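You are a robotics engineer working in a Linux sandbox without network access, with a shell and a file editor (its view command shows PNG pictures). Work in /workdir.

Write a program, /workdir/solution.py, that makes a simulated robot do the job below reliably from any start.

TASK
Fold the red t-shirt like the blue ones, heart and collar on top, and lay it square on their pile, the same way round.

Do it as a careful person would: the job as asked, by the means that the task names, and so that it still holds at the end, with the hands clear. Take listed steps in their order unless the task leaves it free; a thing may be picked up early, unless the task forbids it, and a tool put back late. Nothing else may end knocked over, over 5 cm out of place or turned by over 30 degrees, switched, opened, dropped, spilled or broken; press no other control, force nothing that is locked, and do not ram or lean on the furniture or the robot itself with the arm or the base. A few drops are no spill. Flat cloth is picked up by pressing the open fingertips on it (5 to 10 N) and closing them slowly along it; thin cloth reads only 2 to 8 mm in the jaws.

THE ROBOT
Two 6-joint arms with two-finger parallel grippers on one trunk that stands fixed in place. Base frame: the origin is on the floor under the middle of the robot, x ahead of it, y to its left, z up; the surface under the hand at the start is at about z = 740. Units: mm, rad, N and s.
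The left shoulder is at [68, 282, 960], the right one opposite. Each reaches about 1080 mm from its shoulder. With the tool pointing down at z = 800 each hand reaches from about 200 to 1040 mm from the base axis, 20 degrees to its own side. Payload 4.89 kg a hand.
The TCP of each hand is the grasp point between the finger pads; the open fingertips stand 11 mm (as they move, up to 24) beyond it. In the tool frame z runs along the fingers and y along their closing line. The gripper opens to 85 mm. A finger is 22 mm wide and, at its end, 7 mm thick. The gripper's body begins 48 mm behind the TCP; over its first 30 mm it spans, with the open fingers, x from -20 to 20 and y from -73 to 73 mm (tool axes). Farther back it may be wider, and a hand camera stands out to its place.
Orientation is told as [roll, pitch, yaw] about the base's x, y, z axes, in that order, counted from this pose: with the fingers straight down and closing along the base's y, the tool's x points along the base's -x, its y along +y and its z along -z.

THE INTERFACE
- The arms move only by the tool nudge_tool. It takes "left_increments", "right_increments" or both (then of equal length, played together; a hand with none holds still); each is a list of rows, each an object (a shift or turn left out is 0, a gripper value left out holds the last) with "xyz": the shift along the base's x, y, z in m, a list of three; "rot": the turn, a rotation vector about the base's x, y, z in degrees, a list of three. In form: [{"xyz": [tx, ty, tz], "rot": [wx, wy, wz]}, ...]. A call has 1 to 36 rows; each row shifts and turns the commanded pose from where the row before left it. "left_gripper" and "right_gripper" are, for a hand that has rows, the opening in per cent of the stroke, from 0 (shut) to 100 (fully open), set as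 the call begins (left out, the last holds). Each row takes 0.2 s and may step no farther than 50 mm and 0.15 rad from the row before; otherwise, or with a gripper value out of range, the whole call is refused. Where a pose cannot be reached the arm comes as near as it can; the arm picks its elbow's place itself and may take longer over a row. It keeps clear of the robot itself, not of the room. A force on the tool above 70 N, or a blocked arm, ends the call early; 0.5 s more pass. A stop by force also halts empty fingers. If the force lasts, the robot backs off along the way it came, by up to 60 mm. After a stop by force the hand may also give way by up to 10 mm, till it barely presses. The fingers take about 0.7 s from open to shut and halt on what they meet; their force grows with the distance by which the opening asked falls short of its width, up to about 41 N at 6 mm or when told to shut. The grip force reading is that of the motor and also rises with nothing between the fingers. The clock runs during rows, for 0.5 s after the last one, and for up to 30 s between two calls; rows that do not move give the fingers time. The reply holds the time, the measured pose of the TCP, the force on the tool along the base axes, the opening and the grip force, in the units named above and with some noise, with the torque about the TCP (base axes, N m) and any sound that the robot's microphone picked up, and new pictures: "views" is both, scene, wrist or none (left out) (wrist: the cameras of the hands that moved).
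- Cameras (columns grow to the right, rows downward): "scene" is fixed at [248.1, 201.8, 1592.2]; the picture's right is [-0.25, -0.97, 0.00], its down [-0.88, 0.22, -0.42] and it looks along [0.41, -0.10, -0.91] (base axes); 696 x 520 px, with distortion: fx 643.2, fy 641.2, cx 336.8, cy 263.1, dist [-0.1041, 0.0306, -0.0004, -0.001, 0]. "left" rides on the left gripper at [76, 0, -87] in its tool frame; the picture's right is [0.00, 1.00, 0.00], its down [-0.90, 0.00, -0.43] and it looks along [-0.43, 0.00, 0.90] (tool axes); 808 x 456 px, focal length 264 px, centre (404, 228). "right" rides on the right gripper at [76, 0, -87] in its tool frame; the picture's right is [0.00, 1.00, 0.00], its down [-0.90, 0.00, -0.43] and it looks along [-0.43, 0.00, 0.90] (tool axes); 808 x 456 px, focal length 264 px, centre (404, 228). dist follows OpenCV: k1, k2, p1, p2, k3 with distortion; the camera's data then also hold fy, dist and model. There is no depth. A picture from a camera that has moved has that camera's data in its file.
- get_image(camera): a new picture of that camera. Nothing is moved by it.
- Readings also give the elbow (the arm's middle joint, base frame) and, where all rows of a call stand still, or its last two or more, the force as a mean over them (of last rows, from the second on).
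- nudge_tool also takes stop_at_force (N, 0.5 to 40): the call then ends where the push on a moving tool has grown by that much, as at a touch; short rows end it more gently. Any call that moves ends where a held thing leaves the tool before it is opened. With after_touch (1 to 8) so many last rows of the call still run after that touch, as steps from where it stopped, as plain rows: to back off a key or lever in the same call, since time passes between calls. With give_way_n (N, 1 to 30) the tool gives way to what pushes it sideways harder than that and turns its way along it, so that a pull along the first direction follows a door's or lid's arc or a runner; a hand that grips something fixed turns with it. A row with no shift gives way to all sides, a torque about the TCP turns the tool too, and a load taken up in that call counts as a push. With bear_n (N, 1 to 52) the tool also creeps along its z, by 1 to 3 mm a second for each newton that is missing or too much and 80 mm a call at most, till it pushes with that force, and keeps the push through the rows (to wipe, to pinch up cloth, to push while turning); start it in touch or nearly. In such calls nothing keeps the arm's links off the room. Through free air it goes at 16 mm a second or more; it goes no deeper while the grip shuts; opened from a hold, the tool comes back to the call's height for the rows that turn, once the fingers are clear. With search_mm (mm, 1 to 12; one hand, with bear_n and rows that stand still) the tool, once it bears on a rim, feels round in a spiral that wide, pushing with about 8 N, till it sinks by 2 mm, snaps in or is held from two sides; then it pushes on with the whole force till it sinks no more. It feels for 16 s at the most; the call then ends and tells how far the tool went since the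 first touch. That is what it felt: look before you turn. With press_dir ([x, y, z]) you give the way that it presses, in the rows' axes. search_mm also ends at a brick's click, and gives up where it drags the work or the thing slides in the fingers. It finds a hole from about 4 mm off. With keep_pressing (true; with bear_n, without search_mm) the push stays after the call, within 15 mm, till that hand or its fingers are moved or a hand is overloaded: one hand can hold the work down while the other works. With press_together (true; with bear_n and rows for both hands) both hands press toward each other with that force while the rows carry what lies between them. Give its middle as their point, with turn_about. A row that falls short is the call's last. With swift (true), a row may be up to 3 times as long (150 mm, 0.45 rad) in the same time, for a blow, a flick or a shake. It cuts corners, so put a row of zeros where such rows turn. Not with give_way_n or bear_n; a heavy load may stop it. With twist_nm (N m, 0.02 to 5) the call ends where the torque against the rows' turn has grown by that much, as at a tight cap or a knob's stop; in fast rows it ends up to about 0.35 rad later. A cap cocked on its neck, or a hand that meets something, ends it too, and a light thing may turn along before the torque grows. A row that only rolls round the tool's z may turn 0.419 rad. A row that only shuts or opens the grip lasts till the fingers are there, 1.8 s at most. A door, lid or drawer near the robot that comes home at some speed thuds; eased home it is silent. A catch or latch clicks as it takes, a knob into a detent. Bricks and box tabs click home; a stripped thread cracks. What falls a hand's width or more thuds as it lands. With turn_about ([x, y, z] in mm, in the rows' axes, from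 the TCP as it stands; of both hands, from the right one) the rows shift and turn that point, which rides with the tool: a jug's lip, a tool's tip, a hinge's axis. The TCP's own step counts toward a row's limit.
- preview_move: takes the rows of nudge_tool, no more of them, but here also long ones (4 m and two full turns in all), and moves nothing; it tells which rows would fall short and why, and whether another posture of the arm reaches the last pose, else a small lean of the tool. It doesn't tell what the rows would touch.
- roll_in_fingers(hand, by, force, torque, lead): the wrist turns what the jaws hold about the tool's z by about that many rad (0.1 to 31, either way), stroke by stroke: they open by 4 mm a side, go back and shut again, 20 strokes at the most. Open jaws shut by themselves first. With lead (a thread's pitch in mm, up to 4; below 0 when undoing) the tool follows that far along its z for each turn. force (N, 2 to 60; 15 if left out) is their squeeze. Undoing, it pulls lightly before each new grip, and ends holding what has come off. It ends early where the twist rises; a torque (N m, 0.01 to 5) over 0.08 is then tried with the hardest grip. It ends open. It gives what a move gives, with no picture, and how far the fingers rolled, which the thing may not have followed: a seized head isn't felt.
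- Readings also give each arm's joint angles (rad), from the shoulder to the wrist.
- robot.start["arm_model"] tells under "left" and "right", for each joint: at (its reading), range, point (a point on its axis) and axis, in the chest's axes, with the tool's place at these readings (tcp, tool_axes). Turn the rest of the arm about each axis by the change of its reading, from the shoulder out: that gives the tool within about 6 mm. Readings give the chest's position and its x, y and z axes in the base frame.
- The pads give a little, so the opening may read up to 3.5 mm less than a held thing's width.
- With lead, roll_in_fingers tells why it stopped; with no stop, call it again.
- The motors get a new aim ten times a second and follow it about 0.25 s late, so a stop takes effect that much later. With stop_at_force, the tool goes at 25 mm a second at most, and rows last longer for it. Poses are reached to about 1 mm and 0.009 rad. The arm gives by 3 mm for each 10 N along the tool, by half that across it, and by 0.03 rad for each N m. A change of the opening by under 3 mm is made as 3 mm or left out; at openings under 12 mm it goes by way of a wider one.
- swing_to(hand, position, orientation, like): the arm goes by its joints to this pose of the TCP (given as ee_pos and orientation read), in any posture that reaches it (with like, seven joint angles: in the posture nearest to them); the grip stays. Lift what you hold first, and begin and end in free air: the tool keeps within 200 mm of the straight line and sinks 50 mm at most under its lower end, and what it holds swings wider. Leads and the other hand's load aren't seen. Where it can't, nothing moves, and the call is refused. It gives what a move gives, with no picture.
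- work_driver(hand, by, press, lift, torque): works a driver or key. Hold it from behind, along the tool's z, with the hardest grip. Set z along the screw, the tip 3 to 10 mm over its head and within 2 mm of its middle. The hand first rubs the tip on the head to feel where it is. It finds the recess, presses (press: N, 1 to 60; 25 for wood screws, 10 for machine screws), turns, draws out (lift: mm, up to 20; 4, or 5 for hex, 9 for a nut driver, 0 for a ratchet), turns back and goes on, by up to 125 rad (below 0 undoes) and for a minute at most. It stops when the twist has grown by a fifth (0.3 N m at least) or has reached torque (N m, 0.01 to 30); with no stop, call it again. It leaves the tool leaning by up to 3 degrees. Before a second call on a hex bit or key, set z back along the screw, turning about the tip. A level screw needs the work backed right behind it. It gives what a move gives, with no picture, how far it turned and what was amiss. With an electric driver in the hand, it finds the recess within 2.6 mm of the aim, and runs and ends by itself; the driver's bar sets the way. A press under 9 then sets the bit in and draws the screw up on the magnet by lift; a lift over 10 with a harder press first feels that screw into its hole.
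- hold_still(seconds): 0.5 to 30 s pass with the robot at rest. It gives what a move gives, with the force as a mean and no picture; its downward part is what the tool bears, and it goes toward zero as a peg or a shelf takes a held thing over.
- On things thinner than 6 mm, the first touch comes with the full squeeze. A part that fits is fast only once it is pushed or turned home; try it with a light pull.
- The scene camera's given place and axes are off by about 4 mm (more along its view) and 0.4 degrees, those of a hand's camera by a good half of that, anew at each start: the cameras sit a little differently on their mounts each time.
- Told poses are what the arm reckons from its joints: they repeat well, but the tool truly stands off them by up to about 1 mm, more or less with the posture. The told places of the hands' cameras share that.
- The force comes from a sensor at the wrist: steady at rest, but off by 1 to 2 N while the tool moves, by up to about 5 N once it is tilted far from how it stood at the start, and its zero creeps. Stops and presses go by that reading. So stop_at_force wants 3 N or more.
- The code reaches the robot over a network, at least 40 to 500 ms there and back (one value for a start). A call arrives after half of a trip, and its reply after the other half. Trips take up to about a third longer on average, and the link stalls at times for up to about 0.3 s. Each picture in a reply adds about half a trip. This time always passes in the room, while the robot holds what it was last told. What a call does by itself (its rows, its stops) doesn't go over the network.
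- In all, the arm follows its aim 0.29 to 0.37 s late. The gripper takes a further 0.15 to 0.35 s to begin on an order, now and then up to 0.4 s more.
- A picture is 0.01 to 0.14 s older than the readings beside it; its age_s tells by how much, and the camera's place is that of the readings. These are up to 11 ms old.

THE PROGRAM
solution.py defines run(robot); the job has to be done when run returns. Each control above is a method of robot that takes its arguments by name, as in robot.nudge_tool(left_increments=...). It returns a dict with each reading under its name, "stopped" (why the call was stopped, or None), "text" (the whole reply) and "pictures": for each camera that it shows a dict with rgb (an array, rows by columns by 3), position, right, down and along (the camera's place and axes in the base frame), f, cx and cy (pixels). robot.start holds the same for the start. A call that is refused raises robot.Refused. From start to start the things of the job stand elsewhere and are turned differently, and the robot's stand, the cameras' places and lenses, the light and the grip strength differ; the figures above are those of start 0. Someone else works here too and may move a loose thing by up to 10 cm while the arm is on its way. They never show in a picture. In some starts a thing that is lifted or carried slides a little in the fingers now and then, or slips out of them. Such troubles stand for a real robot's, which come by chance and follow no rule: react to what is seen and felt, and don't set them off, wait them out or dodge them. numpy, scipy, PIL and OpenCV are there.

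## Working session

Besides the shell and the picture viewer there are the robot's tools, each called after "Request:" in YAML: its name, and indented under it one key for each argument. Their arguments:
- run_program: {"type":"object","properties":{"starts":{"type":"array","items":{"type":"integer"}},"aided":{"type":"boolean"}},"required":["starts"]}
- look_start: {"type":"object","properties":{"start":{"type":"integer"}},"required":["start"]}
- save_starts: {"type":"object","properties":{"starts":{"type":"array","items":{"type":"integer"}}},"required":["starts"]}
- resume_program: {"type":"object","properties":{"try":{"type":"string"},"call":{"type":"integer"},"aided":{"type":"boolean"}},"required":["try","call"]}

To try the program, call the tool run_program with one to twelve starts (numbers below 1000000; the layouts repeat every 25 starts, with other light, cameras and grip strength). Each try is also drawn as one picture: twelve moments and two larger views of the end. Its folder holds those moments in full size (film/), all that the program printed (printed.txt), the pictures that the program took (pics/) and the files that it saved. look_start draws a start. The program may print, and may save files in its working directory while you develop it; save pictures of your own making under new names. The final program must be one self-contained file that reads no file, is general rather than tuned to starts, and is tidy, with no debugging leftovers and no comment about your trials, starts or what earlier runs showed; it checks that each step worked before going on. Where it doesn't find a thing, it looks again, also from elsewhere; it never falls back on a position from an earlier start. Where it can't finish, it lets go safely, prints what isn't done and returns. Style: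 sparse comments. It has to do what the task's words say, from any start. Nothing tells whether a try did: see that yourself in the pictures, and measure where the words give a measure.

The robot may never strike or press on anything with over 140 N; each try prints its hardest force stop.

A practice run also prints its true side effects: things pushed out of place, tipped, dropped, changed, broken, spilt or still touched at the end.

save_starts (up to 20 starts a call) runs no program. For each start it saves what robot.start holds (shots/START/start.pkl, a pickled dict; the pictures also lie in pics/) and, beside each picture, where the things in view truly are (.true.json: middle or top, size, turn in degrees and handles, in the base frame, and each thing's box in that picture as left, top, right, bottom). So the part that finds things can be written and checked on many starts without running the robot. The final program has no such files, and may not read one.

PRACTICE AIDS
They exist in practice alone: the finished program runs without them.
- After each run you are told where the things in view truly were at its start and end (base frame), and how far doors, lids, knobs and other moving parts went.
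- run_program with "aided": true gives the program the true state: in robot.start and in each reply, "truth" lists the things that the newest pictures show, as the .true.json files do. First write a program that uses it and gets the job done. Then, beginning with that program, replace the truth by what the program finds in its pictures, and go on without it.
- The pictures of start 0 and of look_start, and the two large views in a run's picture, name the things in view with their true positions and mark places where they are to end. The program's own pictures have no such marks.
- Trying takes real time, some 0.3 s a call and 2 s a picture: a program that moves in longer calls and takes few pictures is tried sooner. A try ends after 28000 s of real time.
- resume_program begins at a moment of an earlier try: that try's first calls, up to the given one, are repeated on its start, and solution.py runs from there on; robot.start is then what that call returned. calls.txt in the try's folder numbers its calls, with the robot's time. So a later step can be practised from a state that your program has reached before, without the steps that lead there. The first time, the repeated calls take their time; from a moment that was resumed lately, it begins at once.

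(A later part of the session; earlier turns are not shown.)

Request:
run_program:
  starts: [13,24,11,1,9,0,18,12,5,2,17,23]
  aided: true

```text
start 13: the program ran to its end; ended at 108 s after 44 calls; force stops 0; side effects: none; picture: runs/008_start13/film.png
truly, at the start (base frame, mm): red t-shirt middle [686.0, 30.0, 742.0], its own corners (two of the hem, then the upper outer ends) [[412.0, 111.0, 742.0], [522.0, -203.0, 742.0], [877.0, -171.0, 743.0], [711.0, 306.0, 743.0]], the middle of its top edge [877.0, 97.0, 742.0], 100% lying open; folded blue t-shirt middle [718.0, -439.0, 771.0], turned -118.0 degrees; folded blue t-shirt middle [726.0, -436.0, 750.0], turned -121.0 degrees
truly, at the end (base frame, mm): red t-shirt middle [677.0, -402.0, 799.0], its own corners (two of the hem, then the upper outer ends) [[758.0, -384.0, 786.0], [710.0, -459.0, 784.0], [743.0, -397.0, 783.0], [725.0, -384.0, 792.0]], the middle of its top edge [777.0, -430.0, 786.0], 24% lying open; folded blue t-shirt middle [718.0, -439.0, 771.0], turned -118.0 degrees; folded blue t-shirt middle [726.0, -436.0, 750.0], turned -121.0 degrees
0, 757.0], [823.0, 204.0, 746.0]], 'top_z': 763.0, 'own_corners': [[456.0, -3.0, 742.0], [478.0, -45.0, 741.0], [761.0, 160.0, 753.0], [762.0, 136.0, 754.0]], 'lies_open': 0.51, 'neck': [869.0, 124.0, 742.0]}
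strip frame (674, 49) at 21.0 deg
#29 hover3 t=68.5/670  | l [640, 121, 864] Fz0.2 w42.3 | r [696, -27, 864] Fz0.1 w42.3
#30 hover3 t=69.4/672  | l [640, 121, 864] Fz0.2 w42.3 | r [696, -27, 864] Fz0.0 w42.3
#31 hover3 t=70.9/677  | l [645, 107, 775] Fz0.6 w42.3 | r [690, -13, 775] Fz-0.3 w42.3
#32 f3pinch t=72.6/703  | l [645, 106, 767] Fz5.3 w42.9 | r [690, -13, 765] Fz8.3 w42.9
#33 f3pinch t=78.7/865  | l [645, 106, 769] Fz7.9 w6.4 | r [690, -12, 767] Fz7.3 w7.5
#34 lift3 t=82.1/929  | l [643, 108, 1040] Fz-0.1 w6.4 | r [690, -15, 1042] Fz-1.2 w7.5
#35 lift3 t=83.1/942  | l [643, 108, 1040] Fz-0.3 w6.4 | r [690, -15, 1041] Fz-0.9 w7.5
short 72
#36 carry t=89.5/1038  | l [790, -367, 1032] Fz-2.0 w6.1 | r [742, -500, 1044] Fz0.3 w7.2
#37 carry t=90.8/1059  | l [790, -367, 1032] Fz-2.0 w6.1 | r [742, -500, 1044] Fz-0.2 w7.2
#38 carry t=91.8/1075  | l [790, -367, 1032] Fz-2.1 w6.1 | r [742, -500, 1044] Fz0.0 w7.2
#39 lay3 t=96.4/1154  | l [660, -331, 827] Fz2.0 w5.5 | r [600, -450, 826] Fz1.2 w7.2
#40 lay3 t=97.3/1171  | l [660, -331, 827] Fz2.1 w5.5 | r [600, -450, 826] Fz1.3 w7.2
#41 lay3 t=99.8/1210  | l [659, -331, 826] Fz0.8 w23.5 | r [600, -450, 827] Fz0.9 w23.2
#42 leave3 t=101.6/1228  | l [667, -287, 943] Fz-0.2 w23.5 | r [593, -446, 944] Fz-0.2 w23.2
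#43 lookpile t=105.8/1232  | l [560, 259, 1004] Fz0.2 w23.5 | r [747, -386, 1053] Fz-0.8 w23.2
#44 lookpile t=107.7/1235  | l [560, 259, 1004] Fz0.3 w23.5 | r [747, -386, 1053] Fz-0.4 w23.2
end [{'name': 'red t-shirt', 'centre': [677.0, -402.0, 799.0], 'corners': [[569.0, -459.0, 811.0], [746.0, -514.0, 785.0], [806.0, -382.0, 797.0], [641.0, -304.0, 809.0]], 'top_z': 832.0, 'own_corners': [[758.0, -384.0, 786.0], [710.0, -459.0, 784.0], [743.0, -397.0, 783.0], [725.0, -384.0, 792.0]], 'lies_open': 0.24, 'neck': [777.0, -430.0, 786.0]}, {'name': 'folded blue t-shirt', 'centre': [718.0, -439.0, 771.0], 'size': [189.0, 229.0, 21.0], 'yaw': -118.0, 'tilt': 0, 'foot_top_z': [761.0, 782.0]}, {'name': 'folded blue t-shirt', 'centre': [726.0, -436.0, 750.0], 'size': [189.0, 229.0, 21.0], 'yaw': -121.0, 'tilt': 0, 'foot_top_z': [738.0, 762.0]}]
END 13 corners [[-122.0, -88.0], [60.0, -53.0], [51.0, 92.0], [-131.0, 83.0]] neck [48. 36.] own [[9.0, 67.0], [2.0, -21.0], [2.0, 49.0], [-20.0, 52.0]] top 832.0

start 24: the program ran to its end; ended at 102 s after 44 calls; force stops 0; side effects: none; picture: runs/008_start24/film.png
truly, at the start (base frame, mm): red t-shirt middle [664.0, -20.0, 742.0], its own corners (two of the hem, then the upper outer ends) [[416.0, 120.0, 742.0], [452.0, -211.0, 742.0], [805.0, -258.0, 743.0], [751.0, 243.0, 743.0]], the middle of its top edge [866.0, 2.0, 742.0], 100% lying open; folded blue t-shirt middle [706.0, -418.0, 771.0], turned -114.0 degrees; folded blue t-shirt middle [716.0, -413.0, 750.0], turned -116.0 degrees
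truly, at the end (base frame, mm): red t-shirt middle [682.0, -393.0, 798.0], its own corners (two of the hem, then the upper outer ends) [[766.0, -363.0, 785.0], [710.0, -461.0, 785.0], [740.0, -411.0, 782.0], [709.0, -398.0, 787.0]], the middle of its top edge [792.0, -436.0, 783.0], 29% lying open; folded blue t-shirt middle [706.0, -418.0, 771.0], turned -114.0 degrees; folded blue t-shirt middle [716.0, -413.0, 750.0], turned -116.0 degrees
, 757.0], [839.0, 151.0, 742.0]], 'top_z': 767.0, 'own_corners': [[430.0, 52.0, 742.0], [437.0, 14.0, 741.0], [773.0, 125.0, 751.0], [767.0, 75.0, 752.0]], 'lies_open': 0.5, 'neck': [859.0, 60.0, 742.0]}
strip frame (651, 42) at 5.0 deg
#29 hover3 t=66.4/628  | l [636, 128, 862] Fz-0.2 w42.8 | r [650, -37, 864] Fz-0.3 w42.5
#30 hover3 t=67.3/630  | l [636, 128, 863] Fz-0.3 w42.8 | r [651, -37, 864] Fz0.0 w42.5
#31 hover3 t=68.7/634  | l [638, 113, 774] Fz0.4 w42.8 | r [649, -23, 775] Fz0.2 w42.5
#32 f3pinch t=70.3/656  | l [638, 111, 767] Fz5.1 w43.1 | r [650, -23, 766] Fz8.2 w42.8
#33 f3pinch t=76.4/802  | l [638, 111, 770] Fz8.2 w8.1 | r [650, -23, 768] Fz6.9 w4.7
#34 lift3 t=79.8/888  | l [636, 114, 1039] Fz-0.6 w7.1 | r [649, -25, 1040] Fz-0.5 w4.7
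#35 lift3 t=80.7/914  | l [636, 114, 1038] Fz-0.7 w7.1 | r [649, -25, 1040] Fz-0.6 w4.7
short 48
#36 carry t=86.4/1040  | l [799, -350, 1031] Fz-1.3 w6.5 | r [753, -491, 1044] Fz0.1 w4.3
#37 carry t=87.7/1077  | l [799, -350, 1030] Fz-1.4 w6.5 | r [753, -491, 1044] Fz-0.1 w4.3
#38 carry t=88.5/1099  | l [799, -350, 1030] Fz-1.5 w6.5 | r [753, -491, 1044] Fz-0.2 w4.3
#39 lay3 t=93.3/1200  | l [647, -310, 826] Fz1.2 w6.5 | r [590, -439, 827] Fz0.9 w4.3
#40 lay3 t=94.2/1212  | l [647, -310, 826] Fz1.1 w6.5 | r [590, -439, 827] Fz0.9 w4.3
#41 lay3 t=95.8/1224  | l [646, -310, 825] Fz0.0 w24.5 | r [590, -439, 827] Fz0.7 w23.6
#42 leave3 t=97.5/1231  | l [660, -261, 941] Fz-0.8 w24.5 | r [582, -435, 945] Fz-0.5 w23.6
#43 lookpile t=101.0/1234  | l [560, 260, 1004] Fz-0.2 w24.5 | r [730, -364, 1054] Fz-0.4 w23.6
#44 lookpile t=101.8/1236  | l [560, 260, 1004] Fz-0.3 w24.5 | r [731, -364, 1054] Fz0.1 w23.6
end [{'name': 'red t-shirt', 'centre': [682.0, -393.0, 798.0], 'corners': [[573.0, -448.0, 816.0], [736.0, -530.0, 786.0], [821.0, -352.0, 789.0], [633.0, -287.0, 799.0]], 'top_z': 830.0, 'own_corners': [[766.0, -363.0, 785.0], [710.0, -461.0, 785.0], [740.0, -411.0, 782.0], [709.0, -398.0, 787.0]], 'lies_open': 0.29, 'neck': [792.0, -436.0, 783.0]}, {'name': 'folded blue t-shirt', 'centre': [706.0, -418.0, 771.0], 'size': [189.0, 229.0, 21.0], 'yaw': -114.0, 'tilt': 0, 'foot_top_z': [761.0, 782.0]}, {'name': 'folded blue t-shirt', 'centre': [716.0, -413.0, 750.0], 'size': [189.0, 229.0, 21.0], 'yaw': -116.0, 'tilt': 0, 'foot_top_z': [738.0, 762.0]}]
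END 24 corners [[-109.0, -82.0], [73.0, -90.0], [78.0, 107.0], [-120.0, 90.0]] neck [86. 19.] own [[32.0, 75.0], [21.0, -38.0], [28.0, 20.0], [-5.0, 19.0]] top 830.0

start 11: the program ran to its end; ended at 107 s after 44 calls; force stops 0; side effects: none; picture: runs/008_start11/film.png
truly, at the start (base frame, mm): red t-shirt middle [673.0, -37.0, 742.0], its own corners (two of the hem, then the upper outer ends) [[435.0, 120.0, 742.0], [449.0, -213.0, 742.0], [799.0, -284.0, 743.0], [777.0, 220.0, 743.0]], the middle of its top edge [876.0, -28.0, 742.0], 100% lying open; folded blue t-shirt middle [645.0, -564.0, 771.0], turned -72.0 degrees; folded blue t-shirt middle [654.0, -554.0, 750.0], turned -74.0 degrees
truly, at the end (base frame, mm): red t-shirt middle [628.0, -566.0, 794.0], its own corners (two of the hem, then the upper outer ends) [[682.0, -469.0, 788.0], [727.0, -589.0, 786.0], [716.0, -545.0, 785.0], [668.0, -548.0, 787.0]], the middle of its top edge [736.0, -528.0, 783.0], 31% lying open; folded blue t-shirt middle [645.0, -564.0, 771.0], turned -72.0 degrees; folded blue t-shirt middle [654.0, -554.0, 750.0], turned -74.0 degrees
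 745.0], [874.0, -3.0, 757.0], [858.0, 163.0, 745.0]], 'top_z': 764.0, 'own_corners': [[441.0, 97.0, 742.0], [446.0, 51.0, 741.0], [786.0, 142.0, 746.0], [781.0, 102.0, 754.0]], 'lies_open': 0.5, 'neck': [872.0, 71.0, 742.0]}
strip frame (663, 69) at 0.5 deg
#29 hover3 t=71.5/615  | l [655, 159, 862] Fz0.7 w42.9 | r [657, -8, 864] Fz0.6 w42.4
#30 hover3 t=72.5/617  | l [655, 158, 862] Fz1.1 w42.9 | r [657, -8, 864] Fz0.2 w42.4
#31 hover3 t=74.1/624  | l [656, 144, 772] Fz1.4 w42.9 | r [657, 7, 775] Fz0.4 w42.4
#32 f3pinch t=75.9/640  | l [656, 141, 768] Fz3.9 w42.9 | r [657, 7, 766] Fz6.4 w42.9
#33 f3pinch t=79.1/720  | l [656, 141, 770] Fz7.0 w5.9 | r [657, 8, 768] Fz7.6 w6.5
#34 lift3 t=82.6/863  | l [655, 145, 1038] Fz0.0 w5.7 | r [657, 5, 1041] Fz-0.3 w5.7
#35 lift3 t=83.6/901  | l [655, 145, 1038] Fz0.2 w5.7 | r [657, 5, 1041] Fz-0.4 w5.1
short 16
#36 carry t=89.8/1093  | l [718, -434, 1028] Fz1.2 w5.1 | r [767, -575, 1044] Fz-0.2 w5.1
#37 carry t=91.2/1109  | l [718, -434, 1028] Fz1.9 w5.1 | r [767, -575, 1044] Fz-0.2 w5.1
#38 carry t=92.2/1120  | l [718, -434, 1028] Fz1.9 w5.1 | r [767, -575, 1044] Fz-0.1 w5.1
#39 lay3 t=97.2/1232  | l [527, -519, 822] Fz2.6 w5.1 | r [572, -655, 827] Fz0.6 w4.9
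#40 lay3 t=98.2/1253  | l [526, -519, 821] Fz3.7 w5.1 | r [572, -655, 827] Fz0.5 w4.9
#41 lay3 t=99.8/1271  | l [526, -519, 821] Fz2.6 w23.2 | r [572, -655, 827] Fz0.2 w24.0
#42 leave3 t=101.7/1280  | l [500, -465, 932] Fz3.1 w23.2 | r [564, -657, 945] Fz-0.2 w24.0
#43 lookpile t=105.9/1282  | l [560, 260, 1004] Fz0.7 w23.2 | r [628, -508, 1053] Fz-0.3 w24.0
#44 lookpile t=106.9/1285  | l [560, 260, 1004] Fz0.7 w23.2 | r [627, -508, 1053] Fz-0.8 w24.0
end [{'name': 'red t-shirt', 'centre': [628.0, -566.0, 794.0], 'corners': [[505.0, -515.0, 790.0], [565.0, -678.0, 802.0], [757.0, -635.0, 779.0], [674.0, -430.0, 783.0]], 'top_z': 818.0, 'own_corners': [[682.0, -469.0, 788.0], [727.0, -589.0, 786.0], [716.0, -545.0, 785.0], [668.0, -548.0, 787.0]], 'lies_open': 0.31, 'neck': [736.0, -528.0, 783.0]}, {'name': 'folded blue t-shirt', 'centre': [645.0, -564.0, 771.0], 'size': [189.0, 229.0, 21.0], 'yaw': -72.0, 'tilt': 0, 'foot_top_z': [761.0, 782.0]}, {'name': 'folded blue t-shirt', 'centre': [654.0, -554.0, 750.0], 'size': [189.0, 229.0, 21.0], 'yaw': -74.0, 'tilt': 0, 'foot_top_z': [738.0, 762.0]}]
END 11 corners [[-118.0, 90.0], [-111.0, -84.0], [85.0, -102.0], [69.0, 118.0]] neck [98.  6.] own [[65.0, 79.0], [70.0, -49.0], [73.0, -4.0], [27.0, 8.0]] top 818.0

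start 1: the program ran to its end; ended at 144 s after 66 calls; force stops 0; side effects: none; picture: runs/008_start1/film.png
truly, at the start (base frame, mm): red t-shirt middle [735.0, 93.0, 742.0], its own corners (two of the hem, then the upper outer ends) [[494.0, 246.0, 742.0], [514.0, -87.0, 742.0], [864.0, -152.0, 743.0], [835.0, 352.0, 743.0]], the middle of its top edge [938.0, 105.0, 742.0], 100% lying open; folded blue t-shirt middle [714.0, -356.0, 771.0], turned -98.0 degrees; folded blue t-shirt middle [724.0, -360.0, 750.0], turned -100.0 degrees
truly, at the end (base frame, mm): red t-shirt middle [738.0, -320.0, 799.0], its own corners (two of the hem, then the upper outer ends) [[791.0, -305.0, 797.0], [776.0, -333.0, 783.0], [841.0, -383.0, 741.0], [736.0, -333.0, 810.0]], the middle of its top edge [804.0, -332.0, 788.0], 24% lying open; folded blue t-shirt middle [714.0, -356.0, 771.0], turned -98.0 degrees; folded blue t-shirt middle [724.0, -360.0, 750.0], turned -100.0 degrees
hed as far as the arm can: row 1 (row 1: joint 3 at its end (1 is at the shoulder); short by 28.0 mm and 0.07 rad)
#53 hover3 t=105.7/785  | l [700, 398, 776] Fz0.5 w42.9 | r [747, 260, 856] Fz-0.3 w42.3 right hand out of reach, approached as far as the arm can: row 1 (row 1: joint 3 at its end (1 is at the shoulder); short by 42.0 mm and 0.105 rad)
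#54 f3pinch t=107.7/812  | l [700, 398, 767] Fz3.0 w42.9 | r [748, 262, 842] Fz0.5 w42.3
#55 f3pinch t=110.8/866  | l [700, 397, 768] Fz6.6 w5.7 | r [750, 264, 823] Fz0.8 w0.0 right hand out of reach, approached as far as the arm can: row 3 (row 3: joint 3 at its end (1 is at the shoulder); short by 0.0 mm and 0.0 rad)
#56 lift3 t=114.8/929  | l [698, 400, 1040] Fz-1.0 w5.7 | r [749, 278, 1041] Fz-0.5 w0.0
#57 lift3 t=115.9/945  | l [698, 400, 1041] Fz-1.2 w5.7 | r [749, 278, 1041] Fz-0.7 w0.0
short 0
#58 carry t=124.3/1055  | l [826, -296, 1035] Fz-1.2 w5.1 | r [822, -436, 1045] Fz0.2 w0.0
#59 carry t=126.0/1077  | l [826, -296, 1035] Fz-1.2 w5.1 | r [822, -436, 1045] Fz-0.2 w0.0
#60 carry t=127.2/1092  | l [826, -296, 1035] Fz-1.2 w5.1 | r [822, -436, 1045] Fz0.2 w0.0
#61 lay3 t=132.8/1174  | l [626, -280, 827] Fz0.4 w4.5 | r [608, -406, 826] Fz0.6 w0.0
#62 lay3 t=134.9/1209  | l [626, -280, 826] Fz0.4 w4.5 | r [607, -407, 826] Fz0.2 w0.0
#63 lay3 t=137.0/1235  | l [626, -280, 826] Fz0.3 w23.7 | r [607, -407, 826] Fz0.4 w24.0
#64 leave3 t=139.0/1245  | l [623, -238, 944] Fz-0.4 w23.7 | r [599, -406, 944] Fz0.2 w24.0
#65 lookpile t=142.5/1248  | l [560, 259, 1005] Fz0.1 w23.7 | r [723, -296, 1054] Fz0.4 w24.0
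#66 lookpile t=143.7/1250  | l [560, 259, 1005] Fz-0.1 w23.7 | r [723, -297, 1054] Fz0.1 w24.0
end [{'name': 'red t-shirt', 'centre': [738.0, -320.0, 799.0], 'corners': [[618.0, -252.0, 802.0], [651.0, -357.0, 787.0], [867.0, -404.0, 749.0], [813.0, -243.0, 792.0]], 'top_z': 840.0, 'own_corners': [[791.0, -305.0, 797.0], [776.0, -333.0, 783.0], [841.0, -383.0, 741.0], [736.0, -333.0, 810.0]], 'lies_open': 0.24, 'neck': [804.0, -332.0, 788.0]}, {'name': 'folded blue t-shirt', 'centre': [714.0, -356.0, 771.0], 'size': [189.0, 229.0, 21.0], 'yaw': -98.0, 'tilt': 0, 'foot_top_z': [761.0, 782.0]}, {'name': 'folded blue t-shirt', 'centre': [724.0, -360.0, 750.0], 'size': [189.0, 229.0, 21.0], 'yaw': -100.0, 'tilt': 0, 'foot_top_z': [738.0, 762.0]}]
END 1 corners [[-110.0, 90.0], [-62.0, -10.0], [158.0, -26.0], [82.0, 126.0]] neck [86. 36.] own [[69.0, 61.0], [58.0, 31.0], [130.0, -9.0], [19.0, 26.0]] top 840.0

start 9: the program ran to its end; ended at 109 s after 44 calls; force stops 0; side effects: none; picture: runs/008_start9/film.png
truly, at the start (base frame, mm): red t-shirt middle [666.0, -76.0, 742.0], its own corners (two of the hem, then the upper outer ends) [[424.0, 74.0, 742.0], [447.0, -258.0, 742.0], [798.0, -319.0, 743.0], [763.0, 184.0, 743.0]], the middle of its top edge [868.0, -61.0, 742.0], 100% lying open; folded blue t-shirt middle [679.0, -471.0, 771.0], turned -65.0 degrees; folded blue t-shirt middle [687.0, -465.0, 750.0], turned -68.0 degrees
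truly, at the end (base frame, mm): red t-shirt middle [666.0, -476.0, 795.0], its own corners (two of the hem, then the upper outer ends) [[724.0, -375.0, 786.0], [758.0, -490.0, 789.0], [722.0, -425.0, 793.0], [714.0, -448.0, 790.0]], the middle of its top edge [771.0, -433.0, 783.0], 30% lying open; folded blue t-shirt middle [679.0, -471.0, 771.0], turned -65.0 degrees; folded blue t-shirt middle [687.0, -465.0, 750.0], turned -68.0 degrees
 [871.0, -20.0, 757.0], [852.0, 143.0, 750.0]], 'top_z': 764.0, 'own_corners': [[436.0, 69.0, 742.0], [442.0, 23.0, 741.0], [779.0, 119.0, 746.0], [776.0, 74.0, 753.0]], 'lies_open': 0.5, 'neck': [868.0, 55.0, 742.0]}
strip frame (659, 47) at 2.1 deg
#29 hover3 t=69.8/664  | l [649, 124, 862] Fz0.4 w42.8 | r [655, -22, 863] Fz0.0 w42.8
#30 hover3 t=70.9/667  | l [649, 124, 863] Fz0.2 w42.8 | r [655, -22, 864] Fz0.0 w42.8
#31 hover3 t=72.5/670  | l [650, 109, 773] Fz-0.1 w42.8 | r [653, -7, 776] Fz1.0 w42.8
#32 f3pinch t=74.2/689  | l [650, 107, 768] Fz6.4 w42.8 | r [654, -6, 766] Fz6.8 w42.8
#33 f3pinch t=80.4/863  | l [651, 107, 770] Fz7.5 w6.8 | r [654, -7, 768] Fz7.2 w6.5
#34 lift3 t=83.9/941  | l [649, 110, 1039] Fz-0.4 w6.8 | r [654, -9, 1041] Fz-0.9 w6.5
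#35 lift3 t=84.8/958  | l [649, 110, 1039] Fz-0.2 w6.8 | r [654, -9, 1041] Fz-0.8 w6.5
short 0
#36 carry t=91.5/1061  | l [752, -356, 1037] Fz0.4 w5.9 | r [810, -472, 1045] Fz-0.5 w6.5
#37 carry t=92.8/1082  | l [753, -356, 1037] Fz0.3 w5.9 | r [810, -472, 1044] Fz-0.9 w6.5
#38 carry t=93.8/1098  | l [753, -356, 1037] Fz0.7 w5.9 | r [810, -472, 1044] Fz-0.6 w6.5
#39 lay3 t=99.0/1179  | l [562, -454, 824] Fz1.5 w6.5 | r [614, -563, 827] Fz0.4 w6.5
#40 lay3 t=99.9/1201  | l [562, -454, 824] Fz1.9 w5.9 | r [614, -563, 827] Fz0.4 w6.5
#41 lay3 t=101.6/1228  | l [562, -454, 824] Fz0.8 w23.9 | r [614, -563, 827] Fz0.2 w24.5
#42 leave3 t=103.4/1239  | l [533, -408, 939] Fz0.2 w23.9 | r [607, -566, 944] Fz-0.9 w24.5
#43 lookpile t=107.4/1242  | l [560, 260, 1004] Fz0.2 w23.9 | r [653, -416, 1055] Fz-0.3 w24.5
#44 lookpile t=108.3/1245  | l [560, 260, 1004] Fz0.3 w23.9 | r [653, -416, 1055] Fz-0.5 w24.5
end [{'name': 'red t-shirt', 'centre': [666.0, -476.0, 795.0], 'corners': [[542.0, -442.0, 796.0], [613.0, -594.0, 804.0], [809.0, -512.0, 798.0], [711.0, -341.0, 789.0]], 'top_z': 820.0, 'own_corners': [[724.0, -375.0, 786.0], [758.0, -490.0, 789.0], [722.0, -425.0, 793.0], [714.0, -448.0, 790.0]], 'lies_open': 0.3, 'neck': [771.0, -433.0, 783.0]}, {'name': 'folded blue t-shirt', 'centre': [679.0, -471.0, 771.0], 'size': [189.0, 229.0, 21.0], 'yaw': -65.0, 'tilt': 0, 'foot_top_z': [761.0, 782.0]}, {'name': 'folded blue t-shirt', 'centre': [687.0, -465.0, 750.0], 'size': [189.0, 229.0, 21.0], 'yaw': -68.0, 'tilt': 0, 'foot_top_z': [738.0, 762.0]}]
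END 9 corners [[-112.0, 84.0], [-112.0, -84.0], [100.0, -92.0], [84.0, 104.0]] neck [99. -4.] own [[81.0, 68.0], [64.0, -51.0], [58.0, 24.0], [41.0, 6.0]] top 820.0

start 0: the program ran to its end; ended at 112 s after 44 calls; force stops 0; side effects: none; picture: runs/008_start0/film.png
truly, at the start (base frame, mm): red t-shirt middle [652.0, 110.0, 742.0], its own corners (two of the hem, then the upper outer ends) [[443.0, 304.0, 742.0], [402.0, -26.0, 742.0], [735.0, -154.0, 743.0], [797.0, 346.0, 743.0]], the middle of its top edge [853.0, 85.0, 742.0], 100% lying open; folded blue t-shirt middle [472.0, -299.0, 771.0], turned -90.0 degrees; folded blue t-shirt middle [482.0, -296.0, 750.0], turned -92.0 degrees
truly, at the end (base frame, mm): red t-shirt middle [457.0, -299.0, 797.0], its own corners (two of the hem, then the upper outer ends) [[531.0, -252.0, 787.0], [536.0, -352.0, 791.0], [527.0, -277.0, 786.0], [512.0, -291.0, 787.0]], the middle of its top edge [571.0, -303.0, 783.0], 30% lying open; folded blue t-shirt middle [472.0, -299.0, 771.0], turned -90.0 degrees; folded blue t-shirt middle [482.0, -296.0, 750.0], turned -92.0 degrees
74.0, 95.0, 758.0], [853.0, 260.0, 743.0]], 'top_z': 763.0, 'own_corners': [[442.0, 168.0, 742.0], [445.0, 133.0, 741.0], [781.0, 235.0, 746.0], [782.0, 175.0, 752.0]], 'lies_open': 0.5, 'neck': [871.0, 168.0, 742.0]}
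strip frame (662, 156) at 3.4 deg
#29 hover3 t=72.2/699  | l [651, 229, 864] Fz0.5 w42.3 | r [660, 83, 864] Fz0.3 w42.1
#30 hover3 t=73.3/702  | l [651, 229, 864] Fz0.5 w42.3 | r [660, 83, 863] Fz0.4 w42.1
#31 hover3 t=74.9/708  | l [652, 212, 775] Fz1.3 w42.3 | r [659, 99, 775] Fz0.4 w42.1
#32 f3pinch t=76.8/739  | l [652, 211, 767] Fz1.8 w42.3 | r [659, 100, 767] Fz6.4 w42.3
#33 f3pinch t=83.0/881  | l [652, 211, 768] Fz7.3 w6.4 | r [659, 100, 769] Fz7.8 w8.1
#34 lift3 t=86.7/950  | l [652, 215, 1041] Fz-0.3 w6.4 | r [658, 96, 1040] Fz0.0 w7.1
#35 lift3 t=87.7/964  | l [652, 215, 1041] Fz-0.3 w6.4 | r [658, 96, 1040] Fz-0.3 w7.1
short 0
#36 carry t=93.7/1044  | l [589, -238, 1044] Fz0.0 w6.4 | r [591, -358, 1044] Fz0.0 w7.1
#37 carry t=96.1/1076  | l [589, -238, 1044] Fz-0.3 w6.4 | r [591, -358, 1044] Fz0.0 w7.1
#38 carry t=97.2/1092  | l [589, -238, 1044] Fz0.1 w6.4 | r [591, -358, 1044] Fz0.0 w7.1
#39 lay3 t=102.5/1178  | l [374, -240, 826] Fz0.7 w6.0 | r [374, -359, 826] Fz0.2 w7.1
#40 lay3 t=103.5/1198  | l [374, -240, 826] Fz0.4 w6.0 | r [373, -358, 826] Fz0.2 w7.1
#41 lay3 t=105.5/1225  | l [374, -240, 826] Fz0.2 w23.9 | r [373, -358, 826] Fz0.0 w23.9
#42 leave3 t=107.3/1240  | l [366, -194, 943] Fz-0.2 w23.9 | r [365, -363, 944] Fz-0.2 w23.9
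#43 lookpile t=110.7/1242  | l [560, 260, 1004] Fz0.0 w23.9 | r [473, -239, 1053] Fz-0.3 w23.9
#44 lookpile t=111.7/1245  | l [559, 259, 1005] Fz-0.1 w23.9 | r [472, -239, 1053] Fz0.0 w23.9
end [{'name': 'red t-shirt', 'centre': [457.0, -299.0, 797.0], 'corners': [[362.0, -212.0, 801.0], [358.0, -383.0, 796.0], [555.0, -410.0, 786.0], [550.0, -189.0, 780.0]], 'top_z': 822.0, 'own_corners': [[531.0, -252.0, 787.0], [536.0, -352.0, 791.0], [527.0, -277.0, 786.0], [512.0, -291.0, 787.0]], 'lies_open': 0.3, 'neck': [571.0, -303.0, 783.0]}, {'name': 'folded blue t-shirt', 'centre': [472.0, -299.0, 771.0], 'size': [189.0, 229.0, 21.0], 'yaw': -90.0, 'tilt': 0, 'foot_top_z': [761.0, 782.0]}, {'name': 'folded blue t-shirt', 'centre': [482.0, -296.0, 750.0], 'size': [189.0, 229.0, 21.0], 'yaw': -92.0, 'tilt': 0, 'foot_top_z': [738.0, 762.0]}]
END 0 corners [[-110.0, 87.0], [-114.0, -84.0], [83.0, -111.0], [78.0, 110.0]] neck [99. -4.] own [[59.0, 47.0], [64.0, -53.0], [55.0, 22.0], [40.0, 8.0]] top 822.0

start 18: the program ran to its end; ended at 106 s after 44 calls; force stops 0; side effects: none; picture: runs/008_start18/film.png
truly, at the start (base frame, mm): red t-shirt middle [597.0, 115.0, 742.0], its own corners (two of the hem, then the upper outer ends) [[346.0, 249.0, 742.0], [390.0, -81.0, 742.0], [744.0, -120.0, 743.0], [677.0, 380.0, 743.0]], the middle of its top edge [798.0, 142.0, 742.0], 100% lying open; folded blue t-shirt middle [490.0, -332.0, 771.0], turned -85.0 degrees; folded blue t-shirt middle [502.0, -324.0, 750.0], turned -87.0 degrees
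truly, at the end (base frame, mm): red t-shirt middle [476.0, -336.0, 796.0], its own corners (two of the hem, then the upper outer ends) [[560.0, -238.0, 786.0], [557.0, -392.0, 787.0], [548.0, -297.0, 792.0], [530.0, -336.0, 792.0]], the middle of its top edge [588.0, -331.0, 783.0], 30% lying open; folded blue t-shirt middle [490.0, -332.0, 771.0], turned -85.0 degrees; folded blue t-shirt middle [502.0, -324.0, 750.0], turned -87.0 degrees
0, 67.0, 760.0], [774.0, 231.0, 744.0]], 'top_z': 769.0, 'own_corners': [[360.0, 170.0, 742.0], [373.0, 103.0, 742.0], [711.0, 213.0, 747.0], [705.0, 156.0, 754.0]], 'lies_open': 0.51, 'neck': [791.0, 139.0, 742.0]}
strip frame (582, 134) at 1.3 deg
#29 hover3 t=72.4/652  | l [573, 213, 863] Fz0.3 w42.4 | r [576, 55, 864] Fz0.7 w42.8
#30 hover3 t=73.4/654  | l [573, 213, 863] Fz0.4 w42.4 | r [576, 55, 864] Fz0.7 w42.8
#31 hover3 t=74.9/660  | l [573, 198, 776] Fz0.9 w42.4 | r [577, 70, 775] Fz0.4 w42.8
#32 f3pinch t=76.7/690  | l [573, 198, 769] Fz2.1 w42.4 | r [577, 71, 767] Fz3.4 w42.8
#33 f3pinch t=79.7/753  | l [574, 198, 768] Fz7.7 w3.6 | r [577, 70, 769] Fz7.0 w6.4
#34 lift3 t=83.5/816  | l [702, 203, 1041] Fz-0.5 w3.6 | r [706, 71, 1041] Fz-0.5 w6.4
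#35 lift3 t=84.5/832  | l [702, 203, 1041] Fz-0.3 w3.6 | r [706, 71, 1041] Fz-0.6 w6.4
short 0
#36 carry t=89.6/901  | l [601, -253, 1044] Fz-0.2 w3.6 | r [613, -387, 1044] Fz-1.0 w6.4
#37 carry t=91.0/921  | l [601, -253, 1044] Fz-0.4 w3.6 | r [613, -387, 1044] Fz-0.8 w6.4
#38 carry t=92.0/964  | l [601, -253, 1044] Fz-0.3 w3.6 | r [613, -387, 1044] Fz-0.9 w6.4
#39 lay3 t=97.3/1159  | l [386, -274, 827] Fz0.7 w3.6 | r [398, -407, 827] Fz1.2 w5.2
#40 lay3 t=98.2/1175  | l [386, -274, 827] Fz1.0 w3.6 | r [398, -407, 827] Fz1.5 w5.2
#41 lay3 t=100.0/1195  | l [386, -274, 827] Fz1.2 w23.7 | r [398, -407, 826] Fz0.3 w24.4
#42 leave3 t=101.8/1203  | l [375, -233, 945] Fz-0.3 w23.7 | r [390, -409, 945] Fz-0.3 w24.4
#43 lookpile t=105.2/1205  | l [560, 260, 1004] Fz0.0 w23.7 | r [484, -271, 1054] Fz-0.4 w24.4
#44 lookpile t=106.2/1207  | l [560, 260, 1004] Fz-0.5 w23.7 | r [484, -271, 1054] Fz-0.5 w24.4
end [{'name': 'red t-shirt', 'centre': [476.0, -336.0, 796.0], 'corners': [[372.0, -256.0, 797.0], [387.0, -426.0, 800.0], [588.0, -428.0, 785.0], [551.0, -220.0, 781.0]], 'top_z': 819.0, 'own_corners': [[560.0, -238.0, 786.0], [557.0, -392.0, 787.0], [548.0, -297.0, 792.0], [530.0, -336.0, 792.0]], 'lies_open': 0.3, 'neck': [588.0, -331.0, 783.0]}, {'name': 'folded blue t-shirt', 'centre': [490.0, -332.0, 771.0], 'size': [189.0, 229.0, 21.0], 'yaw': -85.0, 'tilt': 0, 'foot_top_z': [761.0, 782.0]}, {'name': 'folded blue t-shirt', 'centre': [502.0, -324.0, 750.0], 'size': [189.0, 229.0, 21.0], 'yaw': -87.0, 'tilt': 0, 'foot_top_z': [738.0, 762.0]}]
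END 18 corners [[-111.0, 86.0], [-111.0, -85.0], [89.0, -104.0], [71.0, 106.0]] neck [98. -8.] own [[78.0, 88.0], [62.0, -66.0], [61.0, 30.0], [39.0, -7.0]] top 819.0

start 12: the program ran to its end; ended at 113 s after 44 calls; force stops 0; side effects: none; picture: runs/008_start12/film.png
truly, at the start (base frame, mm): red t-shirt middle [641.0, 95.0, 742.0], its own corners (two of the hem, then the upper outer ends) [[382.0, 214.0, 742.0], [446.0, -113.0, 742.0], [803.0, -130.0, 743.0], [705.0, 365.0, 743.0]], the middle of its top edge [840.0, 135.0, 742.0], 100% lying open; folded blue t-shirt middle [507.0, -355.0, 771.0], turned -93.0 degrees; folded blue t-shirt middle [517.0, -354.0, 750.0], turned -95.0 degrees
truly, at the end (base frame, mm): red t-shirt middle [491.0, -356.0, 799.0], its own corners (two of the hem, then the upper outer ends) [[567.0, -323.0, 788.0], [553.0, -410.0, 785.0], [571.0, -348.0, 784.0], [530.0, -369.0, 790.0]], the middle of its top edge [607.0, -362.0, 783.0], 29% lying open; folded blue t-shirt middle [507.0, -355.0, 771.0], turned -93.0 degrees; folded blue t-shirt middle [517.0, -354.0, 750.0], turned -95.0 degrees
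 [849.0, 61.0, 757.0], [809.0, 220.0, 745.0]], 'top_z': 764.0, 'own_corners': [[406.0, 95.0, 742.0], [420.0, 44.0, 741.0], [740.0, 189.0, 745.0], [736.0, 156.0, 754.0]], 'lies_open': 0.51, 'neck': [836.0, 133.0, 742.0]}
strip frame (630, 98) at 9.7 deg
#29 hover3 t=73.6/661  | l [610, 174, 865] Fz0.3 w42.9 | r [636, 19, 864] Fz0.6 w42.9
#30 hover3 t=74.7/664  | l [610, 175, 865] Fz0.6 w42.9 | r [636, 19, 864] Fz0.5 w42.9
#31 hover3 t=76.4/669  | l [613, 160, 774] Fz0.2 w42.9 | r [634, 34, 776] Fz1.3 w42.9
#32 f3pinch t=78.3/690  | l [613, 160, 766] Fz7.1 w43.3 | r [634, 34, 769] Fz0.8 w42.9
#33 f3pinch t=84.6/850  | l [613, 160, 768] Fz6.6 w6.3 | r [634, 34, 768] Fz6.9 w5.9
#34 lift3 t=88.3/921  | l [609, 174, 1037] Fz-0.5 w6.3 | r [633, 32, 1040] Fz0.7 w4.8
#35 lift3 t=89.4/937  | l [609, 174, 1037] Fz-0.8 w6.3 | r [633, 32, 1040] Fz0.7 w4.8
short 0
#36 carry t=94.7/1007  | l [628, -283, 1041] Fz0.0 w5.9 | r [622, -427, 1044] Fz0.8 w4.8
#37 carry t=96.2/1026  | l [628, -283, 1041] Fz-0.2 w5.9 | r [622, -426, 1044] Fz0.0 w4.8
#38 carry t=97.3/1038  | l [628, -283, 1041] Fz-0.3 w5.9 | r [622, -426, 1044] Fz0.2 w4.8
#39 lay3 t=103.0/1132  | l [412, -283, 827] Fz0.4 w5.9 | r [406, -417, 827] Fz0.2 w4.8
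#40 lay3 t=104.1/1152  | l [412, -283, 827] Fz0.5 w5.9 | r [406, -417, 827] Fz0.5 w4.8
#41 lay3 t=106.1/1178  | l [412, -283, 827] Fz0.3 w24.1 | r [406, -417, 827] Fz0.2 w24.1
#42 leave3 t=108.0/1194  | l [407, -243, 946] Fz0.1 w24.1 | r [398, -416, 945] Fz0.1 w24.1
#43 lookpile t=111.6/1198  | l [560, 260, 1004] Fz0.3 w24.1 | r [510, -296, 1054] Fz0.9 w24.1
#44 lookpile t=112.7/1201  | l [560, 260, 1004] Fz0.1 w24.1 | r [510, -296, 1054] Fz0.8 w24.1
end [{'name': 'red t-shirt', 'centre': [491.0, -356.0, 799.0], 'corners': [[394.0, -435.0, 804.0], [585.0, -470.0, 785.0], [610.0, -278.0, 797.0], [401.0, -261.0, 808.0]], 'top_z': 824.0, 'own_corners': [[567.0, -323.0, 788.0], [553.0, -410.0, 785.0], [571.0, -348.0, 784.0], [530.0, -369.0, 790.0]], 'lies_open': 0.29, 'neck': [607.0, -362.0, 783.0]}, {'name': 'folded blue t-shirt', 'centre': [507.0, -355.0, 771.0], 'size': [189.0, 229.0, 21.0], 'yaw': -93.0, 'tilt': 0, 'foot_top_z': [761.0, 782.0]}, {'name': 'folded blue t-shirt', 'centre': [517.0, -354.0, 750.0], 'size': [189.0, 229.0, 21.0], 'yaw': -95.0, 'tilt': 0, 'foot_top_z': [738.0, 762.0]}]
END 12 corners [[-109.0, -86.0], [84.0, -111.0], [99.0, 82.0], [-111.0, 88.0]] neck [100.  -2.] own [[58.0, 35.0], [49.0, -53.0], [64.0, 10.0], [24.0, -13.0]] top 824.0

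start 5: the program ran to its end; ended at 105 s after 44 calls; force stops 0; side effects: none; picture: runs/008_start5/film.png
truly, at the start (base frame, mm): red t-shirt middle [678.0, 67.0, 742.0], its own corners (two of the hem, then the upper outer ends) [[455.0, 245.0, 742.0], [438.0, -88.0, 742.0], [780.0, -191.0, 743.0], [805.0, 313.0, 743.0]], the middle of its top edge [881.0, 56.0, 742.0], 100% lying open; folded blue t-shirt middle [574.0, -333.0, 771.0], turned -91.0 degrees; folded blue t-shirt middle [584.0, -331.0, 750.0], turned -93.0 degrees
truly, at the end (base frame, mm): red t-shirt middle [554.0, -330.0, 794.0], its own corners (two of the hem, then the upper outer ends) [[635.0, -264.0, 785.0], [624.0, -461.0, 760.0], [622.0, -308.0, 803.0], [609.0, -327.0, 799.0]], the middle of its top edge [668.0, -334.0, 783.0], 31% lying open; folded blue t-shirt middle [584.0, -331.0, 750.0], turned -93.0 degrees
.4 | r [678, -14, 1023] Fz-0.5 w38.4
strip {'name': 'red t-shirt', 'centre': [685.0, 92.0, 748.0], 'corners': [[456.0, 173.0, 744.0], [457.0, 1.0, 756.0], [882.0, 10.0, 758.0], [872.0, 179.0, 745.0]], 'top_z': 763.0, 'own_corners': [[456.0, 116.0, 742.0], [455.0, 73.0, 741.0], [798.0, 165.0, 751.0], [790.0, 117.0, 754.0]], 'lies_open': 0.5, 'neck': [884.0, 86.0, 742.0]}
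strip frame (675, 86) at -0.1 deg
#29 hover3 t=70.4/649  | l [668, 166, 865] Fz0.2 w42.4 | r [668, 8, 864] Fz0.0 w42.4
#30 hover3 t=71.5/651  | l [668, 166, 864] Fz-0.1 w42.4 | r [668, 8, 864] Fz0.1 w42.4
#31 hover3 t=73.2/657  | l [668, 150, 775] Fz0.3 w42.4 | r [668, 22, 775] Fz0.2 w42.4
#32 f3pinch t=75.0/683  | l [668, 150, 768] Fz3.6 w42.8 | r [668, 23, 767] Fz6.6 w42.4
#33 f3pinch t=77.9/754  | l [669, 150, 769] Fz7.0 w6.8 | r [669, 24, 769] Fz6.7 w6.1
#34 lift3 t=81.6/829  | l [667, 156, 1040] Fz-0.8 w6.5 | r [667, 16, 1040] Fz-0.8 w5.1
#35 lift3 t=82.6/848  | l [667, 156, 1041] Fz-1.1 w6.5 | r [667, 16, 1040] Fz-0.6 w5.1
short 0
#36 carry t=87.5/913  | l [688, -259, 1042] Fz-0.1 w6.5 | r [691, -404, 1044] Fz-0.5 w5.1
#37 carry t=88.9/929  | l [688, -259, 1042] Fz-0.2 w6.5 | r [691, -404, 1044] Fz-0.5 w5.1
#38 carry t=90.0/945  | l [688, -259, 1042] Fz-0.2 w6.5 | r [691, -404, 1044] Fz-0.2 w5.1
#39 lay3 t=95.4/1037  | l [478, -262, 828] Fz0.5 w6.5 | r [474, -402, 827] Fz0.3 w5.1
#40 lay3 t=96.5/1060  | l [478, -262, 828] Fz0.6 w6.5 | r [474, -402, 827] Fz0.2 w5.1
#41 lay3 t=98.4/1090  | l [478, -260, 827] Fz0.5 w23.2 | r [474, -402, 827] Fz0.0 w23.2
#42 leave3 t=100.2/1106  | l [471, -220, 944] Fz-0.5 w23.2 | r [467, -402, 944] Fz-0.5 w23.2
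#43 lookpile t=103.5/1109  | l [560, 261, 1005] Fz0.4 w23.6 | r [575, -273, 1054] Fz-0.1 w23.2
#44 lookpile t=104.6/1112  | l [560, 260, 1004] Fz0.2 w23.6 | r [575, -273, 1054] Fz-0.1 w23.2
end [{'name': 'red t-shirt', 'centre': [554.0, -330.0, 794.0], 'corners': [[464.0, -239.0, 792.0], [456.0, -415.0, 794.0], [667.0, -419.0, 786.0], [664.0, -236.0, 792.0]], 'top_z': 820.0, 'own_corners': [[635.0, -264.0, 785.0], [624.0, -461.0, 760.0], [622.0, -308.0, 803.0], [609.0, -327.0, 799.0]], 'lies_open': 0.31, 'neck': [668.0, -334.0, 783.0]}, {'name': 'folded blue t-shirt', 'centre': [584.0, -331.0, 750.0], 'size': [189.0, 229.0, 21.0], 'yaw': -93.0, 'tilt': 0, 'foot_top_z': [738.0, 762.0]}]
END 5 corners [[-112.0, 92.0], [-117.0, -84.0], [94.0, -84.0], [88.0, 99.0]] neck [94.  1.] own [[60.0, 70.0], [52.0, -127.0], [48.0, 26.0], [35.0, 7.0]] top 820.0

start 2: the program ran to its end; ended at 101 s after 44 calls; force stops 0; side effects: none; picture: runs/008_start2/film.png
truly, at the start (base frame, mm): red t-shirt middle [596.0, 158.0, 742.0], its own corners (two of the hem, then the upper outer ends) [[339.0, 281.0, 742.0], [398.0, -47.0, 742.0], [754.0, -70.0, 743.0], [664.0, 427.0, 743.0]], the middle of its top edge [796.0, 194.0, 742.0], 100% lying open; folded blue t-shirt middle [579.0, -353.0, 771.0], turned -63.0 degrees; folded blue t-shirt middle [586.0, -348.0, 750.0], turned -65.0 degrees
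truly, at the end (base frame, mm): red t-shirt middle [567.0, -365.0, 797.0], its own corners (two of the hem, then the upper outer ends) [[623.0, -284.0, 791.0], [660.0, -380.0, 790.0], [647.0, -330.0, 783.0], [605.0, -367.0, 786.0]], the middle of its top edge [661.0, -298.0, 783.0], 29% lying open; folded blue t-shirt middle [579.0, -353.0, 771.0], turned -63.0 degrees; folded blue t-shirt middle [586.0, -348.0, 750.0], turned -65.0 degrees
126.0, 754.0], [764.0, 288.0, 745.0]], 'top_z': 765.0, 'own_corners': [[362.0, 147.0, 742.0], [372.0, 112.0, 742.0], [697.0, 251.0, 745.0], [695.0, 201.0, 754.0]], 'lies_open': 0.49, 'neck': [788.0, 204.0, 742.0]}
strip frame (582, 166) at 10.4 deg
#29 hover3 t=65.0/602  | l [560, 243, 864] Fz0.2 w43.2 | r [591, 87, 864] Fz0.0 w42.9
#30 hover3 t=66.0/604  | l [560, 243, 864] Fz-0.2 w43.2 | r [590, 87, 864] Fz0.1 w42.9
#31 hover3 t=67.4/608  | l [565, 228, 775] Fz0.5 w43.2 | r [586, 102, 775] Fz0.5 w42.9
#32 f3pinch t=69.3/629  | l [565, 228, 769] Fz2.3 w42.9 | r [587, 102, 767] Fz4.4 w42.9
#33 f3pinch t=75.4/755  | l [564, 227, 769] Fz7.9 w6.1 | r [587, 102, 768] Fz7.1 w7.5
#34 lift3 t=78.9/813  | l [564, 226, 1042] Fz-0.1 w6.1 | r [586, 103, 1040] Fz-0.4 w6.4
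#35 lift3 t=79.8/825  | l [564, 226, 1042] Fz-0.3 w6.1 | r [586, 103, 1040] Fz-0.6 w6.4
short 0
#36 carry t=84.7/892  | l [654, -241, 1044] Fz0.0 w5.5 | r [713, -354, 1044] Fz-0.5 w4.1
#37 carry t=86.0/911  | l [654, -241, 1044] Fz0.1 w5.5 | r [713, -354, 1044] Fz-0.4 w4.1
#38 carry t=87.0/927  | l [654, -241, 1044] Fz0.0 w5.5 | r [713, -354, 1044] Fz-0.1 w4.1
#39 lay3 t=92.1/1022  | l [461, -337, 826] Fz1.0 w6.1 | r [520, -452, 827] Fz0.5 w4.1
#40 lay3 t=93.0/1041  | l [461, -337, 826] Fz0.9 w6.1 | r [520, -452, 827] Fz0.6 w4.1
#41 lay3 t=94.4/1064  | l [461, -337, 826] Fz0.2 w23.5 | r [520, -452, 827] Fz0.4 w24.1
#42 leave3 t=96.2/1080  | l [432, -298, 944] Fz-0.1 w24.1 | r [513, -456, 945] Fz-0.2 w24.1
#43 lookpile t=99.9/1083  | l [560, 260, 1004] Fz0.1 w24.1 | r [552, -299, 1054] Fz0.3 w24.1
#44 lookpile t=100.8/1087  | l [560, 260, 1004] Fz-0.4 w24.1 | r [552, -299, 1054] Fz-0.3 w24.1
end [{'name': 'red t-shirt', 'centre': [567.0, -365.0, 797.0], 'corners': [[445.0, -334.0, 802.0], [525.0, -477.0, 794.0], [700.0, -410.0, 784.0], [607.0, -227.0, 786.0]], 'top_z': 822.0, 'own_corners': [[623.0, -284.0, 791.0], [660.0, -380.0, 790.0], [647.0, -330.0, 783.0], [605.0, -367.0, 786.0]], 'lies_open': 0.29, 'neck': [661.0, -298.0, 783.0]}, {'name': 'folded blue t-shirt', 'centre': [579.0, -353.0, 771.0], 'size': [189.0, 229.0, 21.0], 'yaw': -63.0, 'tilt': 0, 'foot_top_z': [761.0, 782.0]}, {'name': 'folded blue t-shirt', 'centre': [586.0, -348.0, 750.0], 'size': [189.0, 229.0, 21.0], 'yaw': -65.0, 'tilt': 0, 'foot_top_z': [738.0, 762.0]}]
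END 2 corners [[-111.0, 78.0], [-104.0, -86.0], [82.0, -106.0], [82.0, 100.0]] neck [98. 12.] own [[71.0, 42.0], [60.0, -61.0], [71.0, -10.0], [17.0, -24.0]] top 822.0

start 17: the program ran to its end; ended at 112 s after 50 calls; force stops 0; side effects: none; picture: runs/008_start17/film.png
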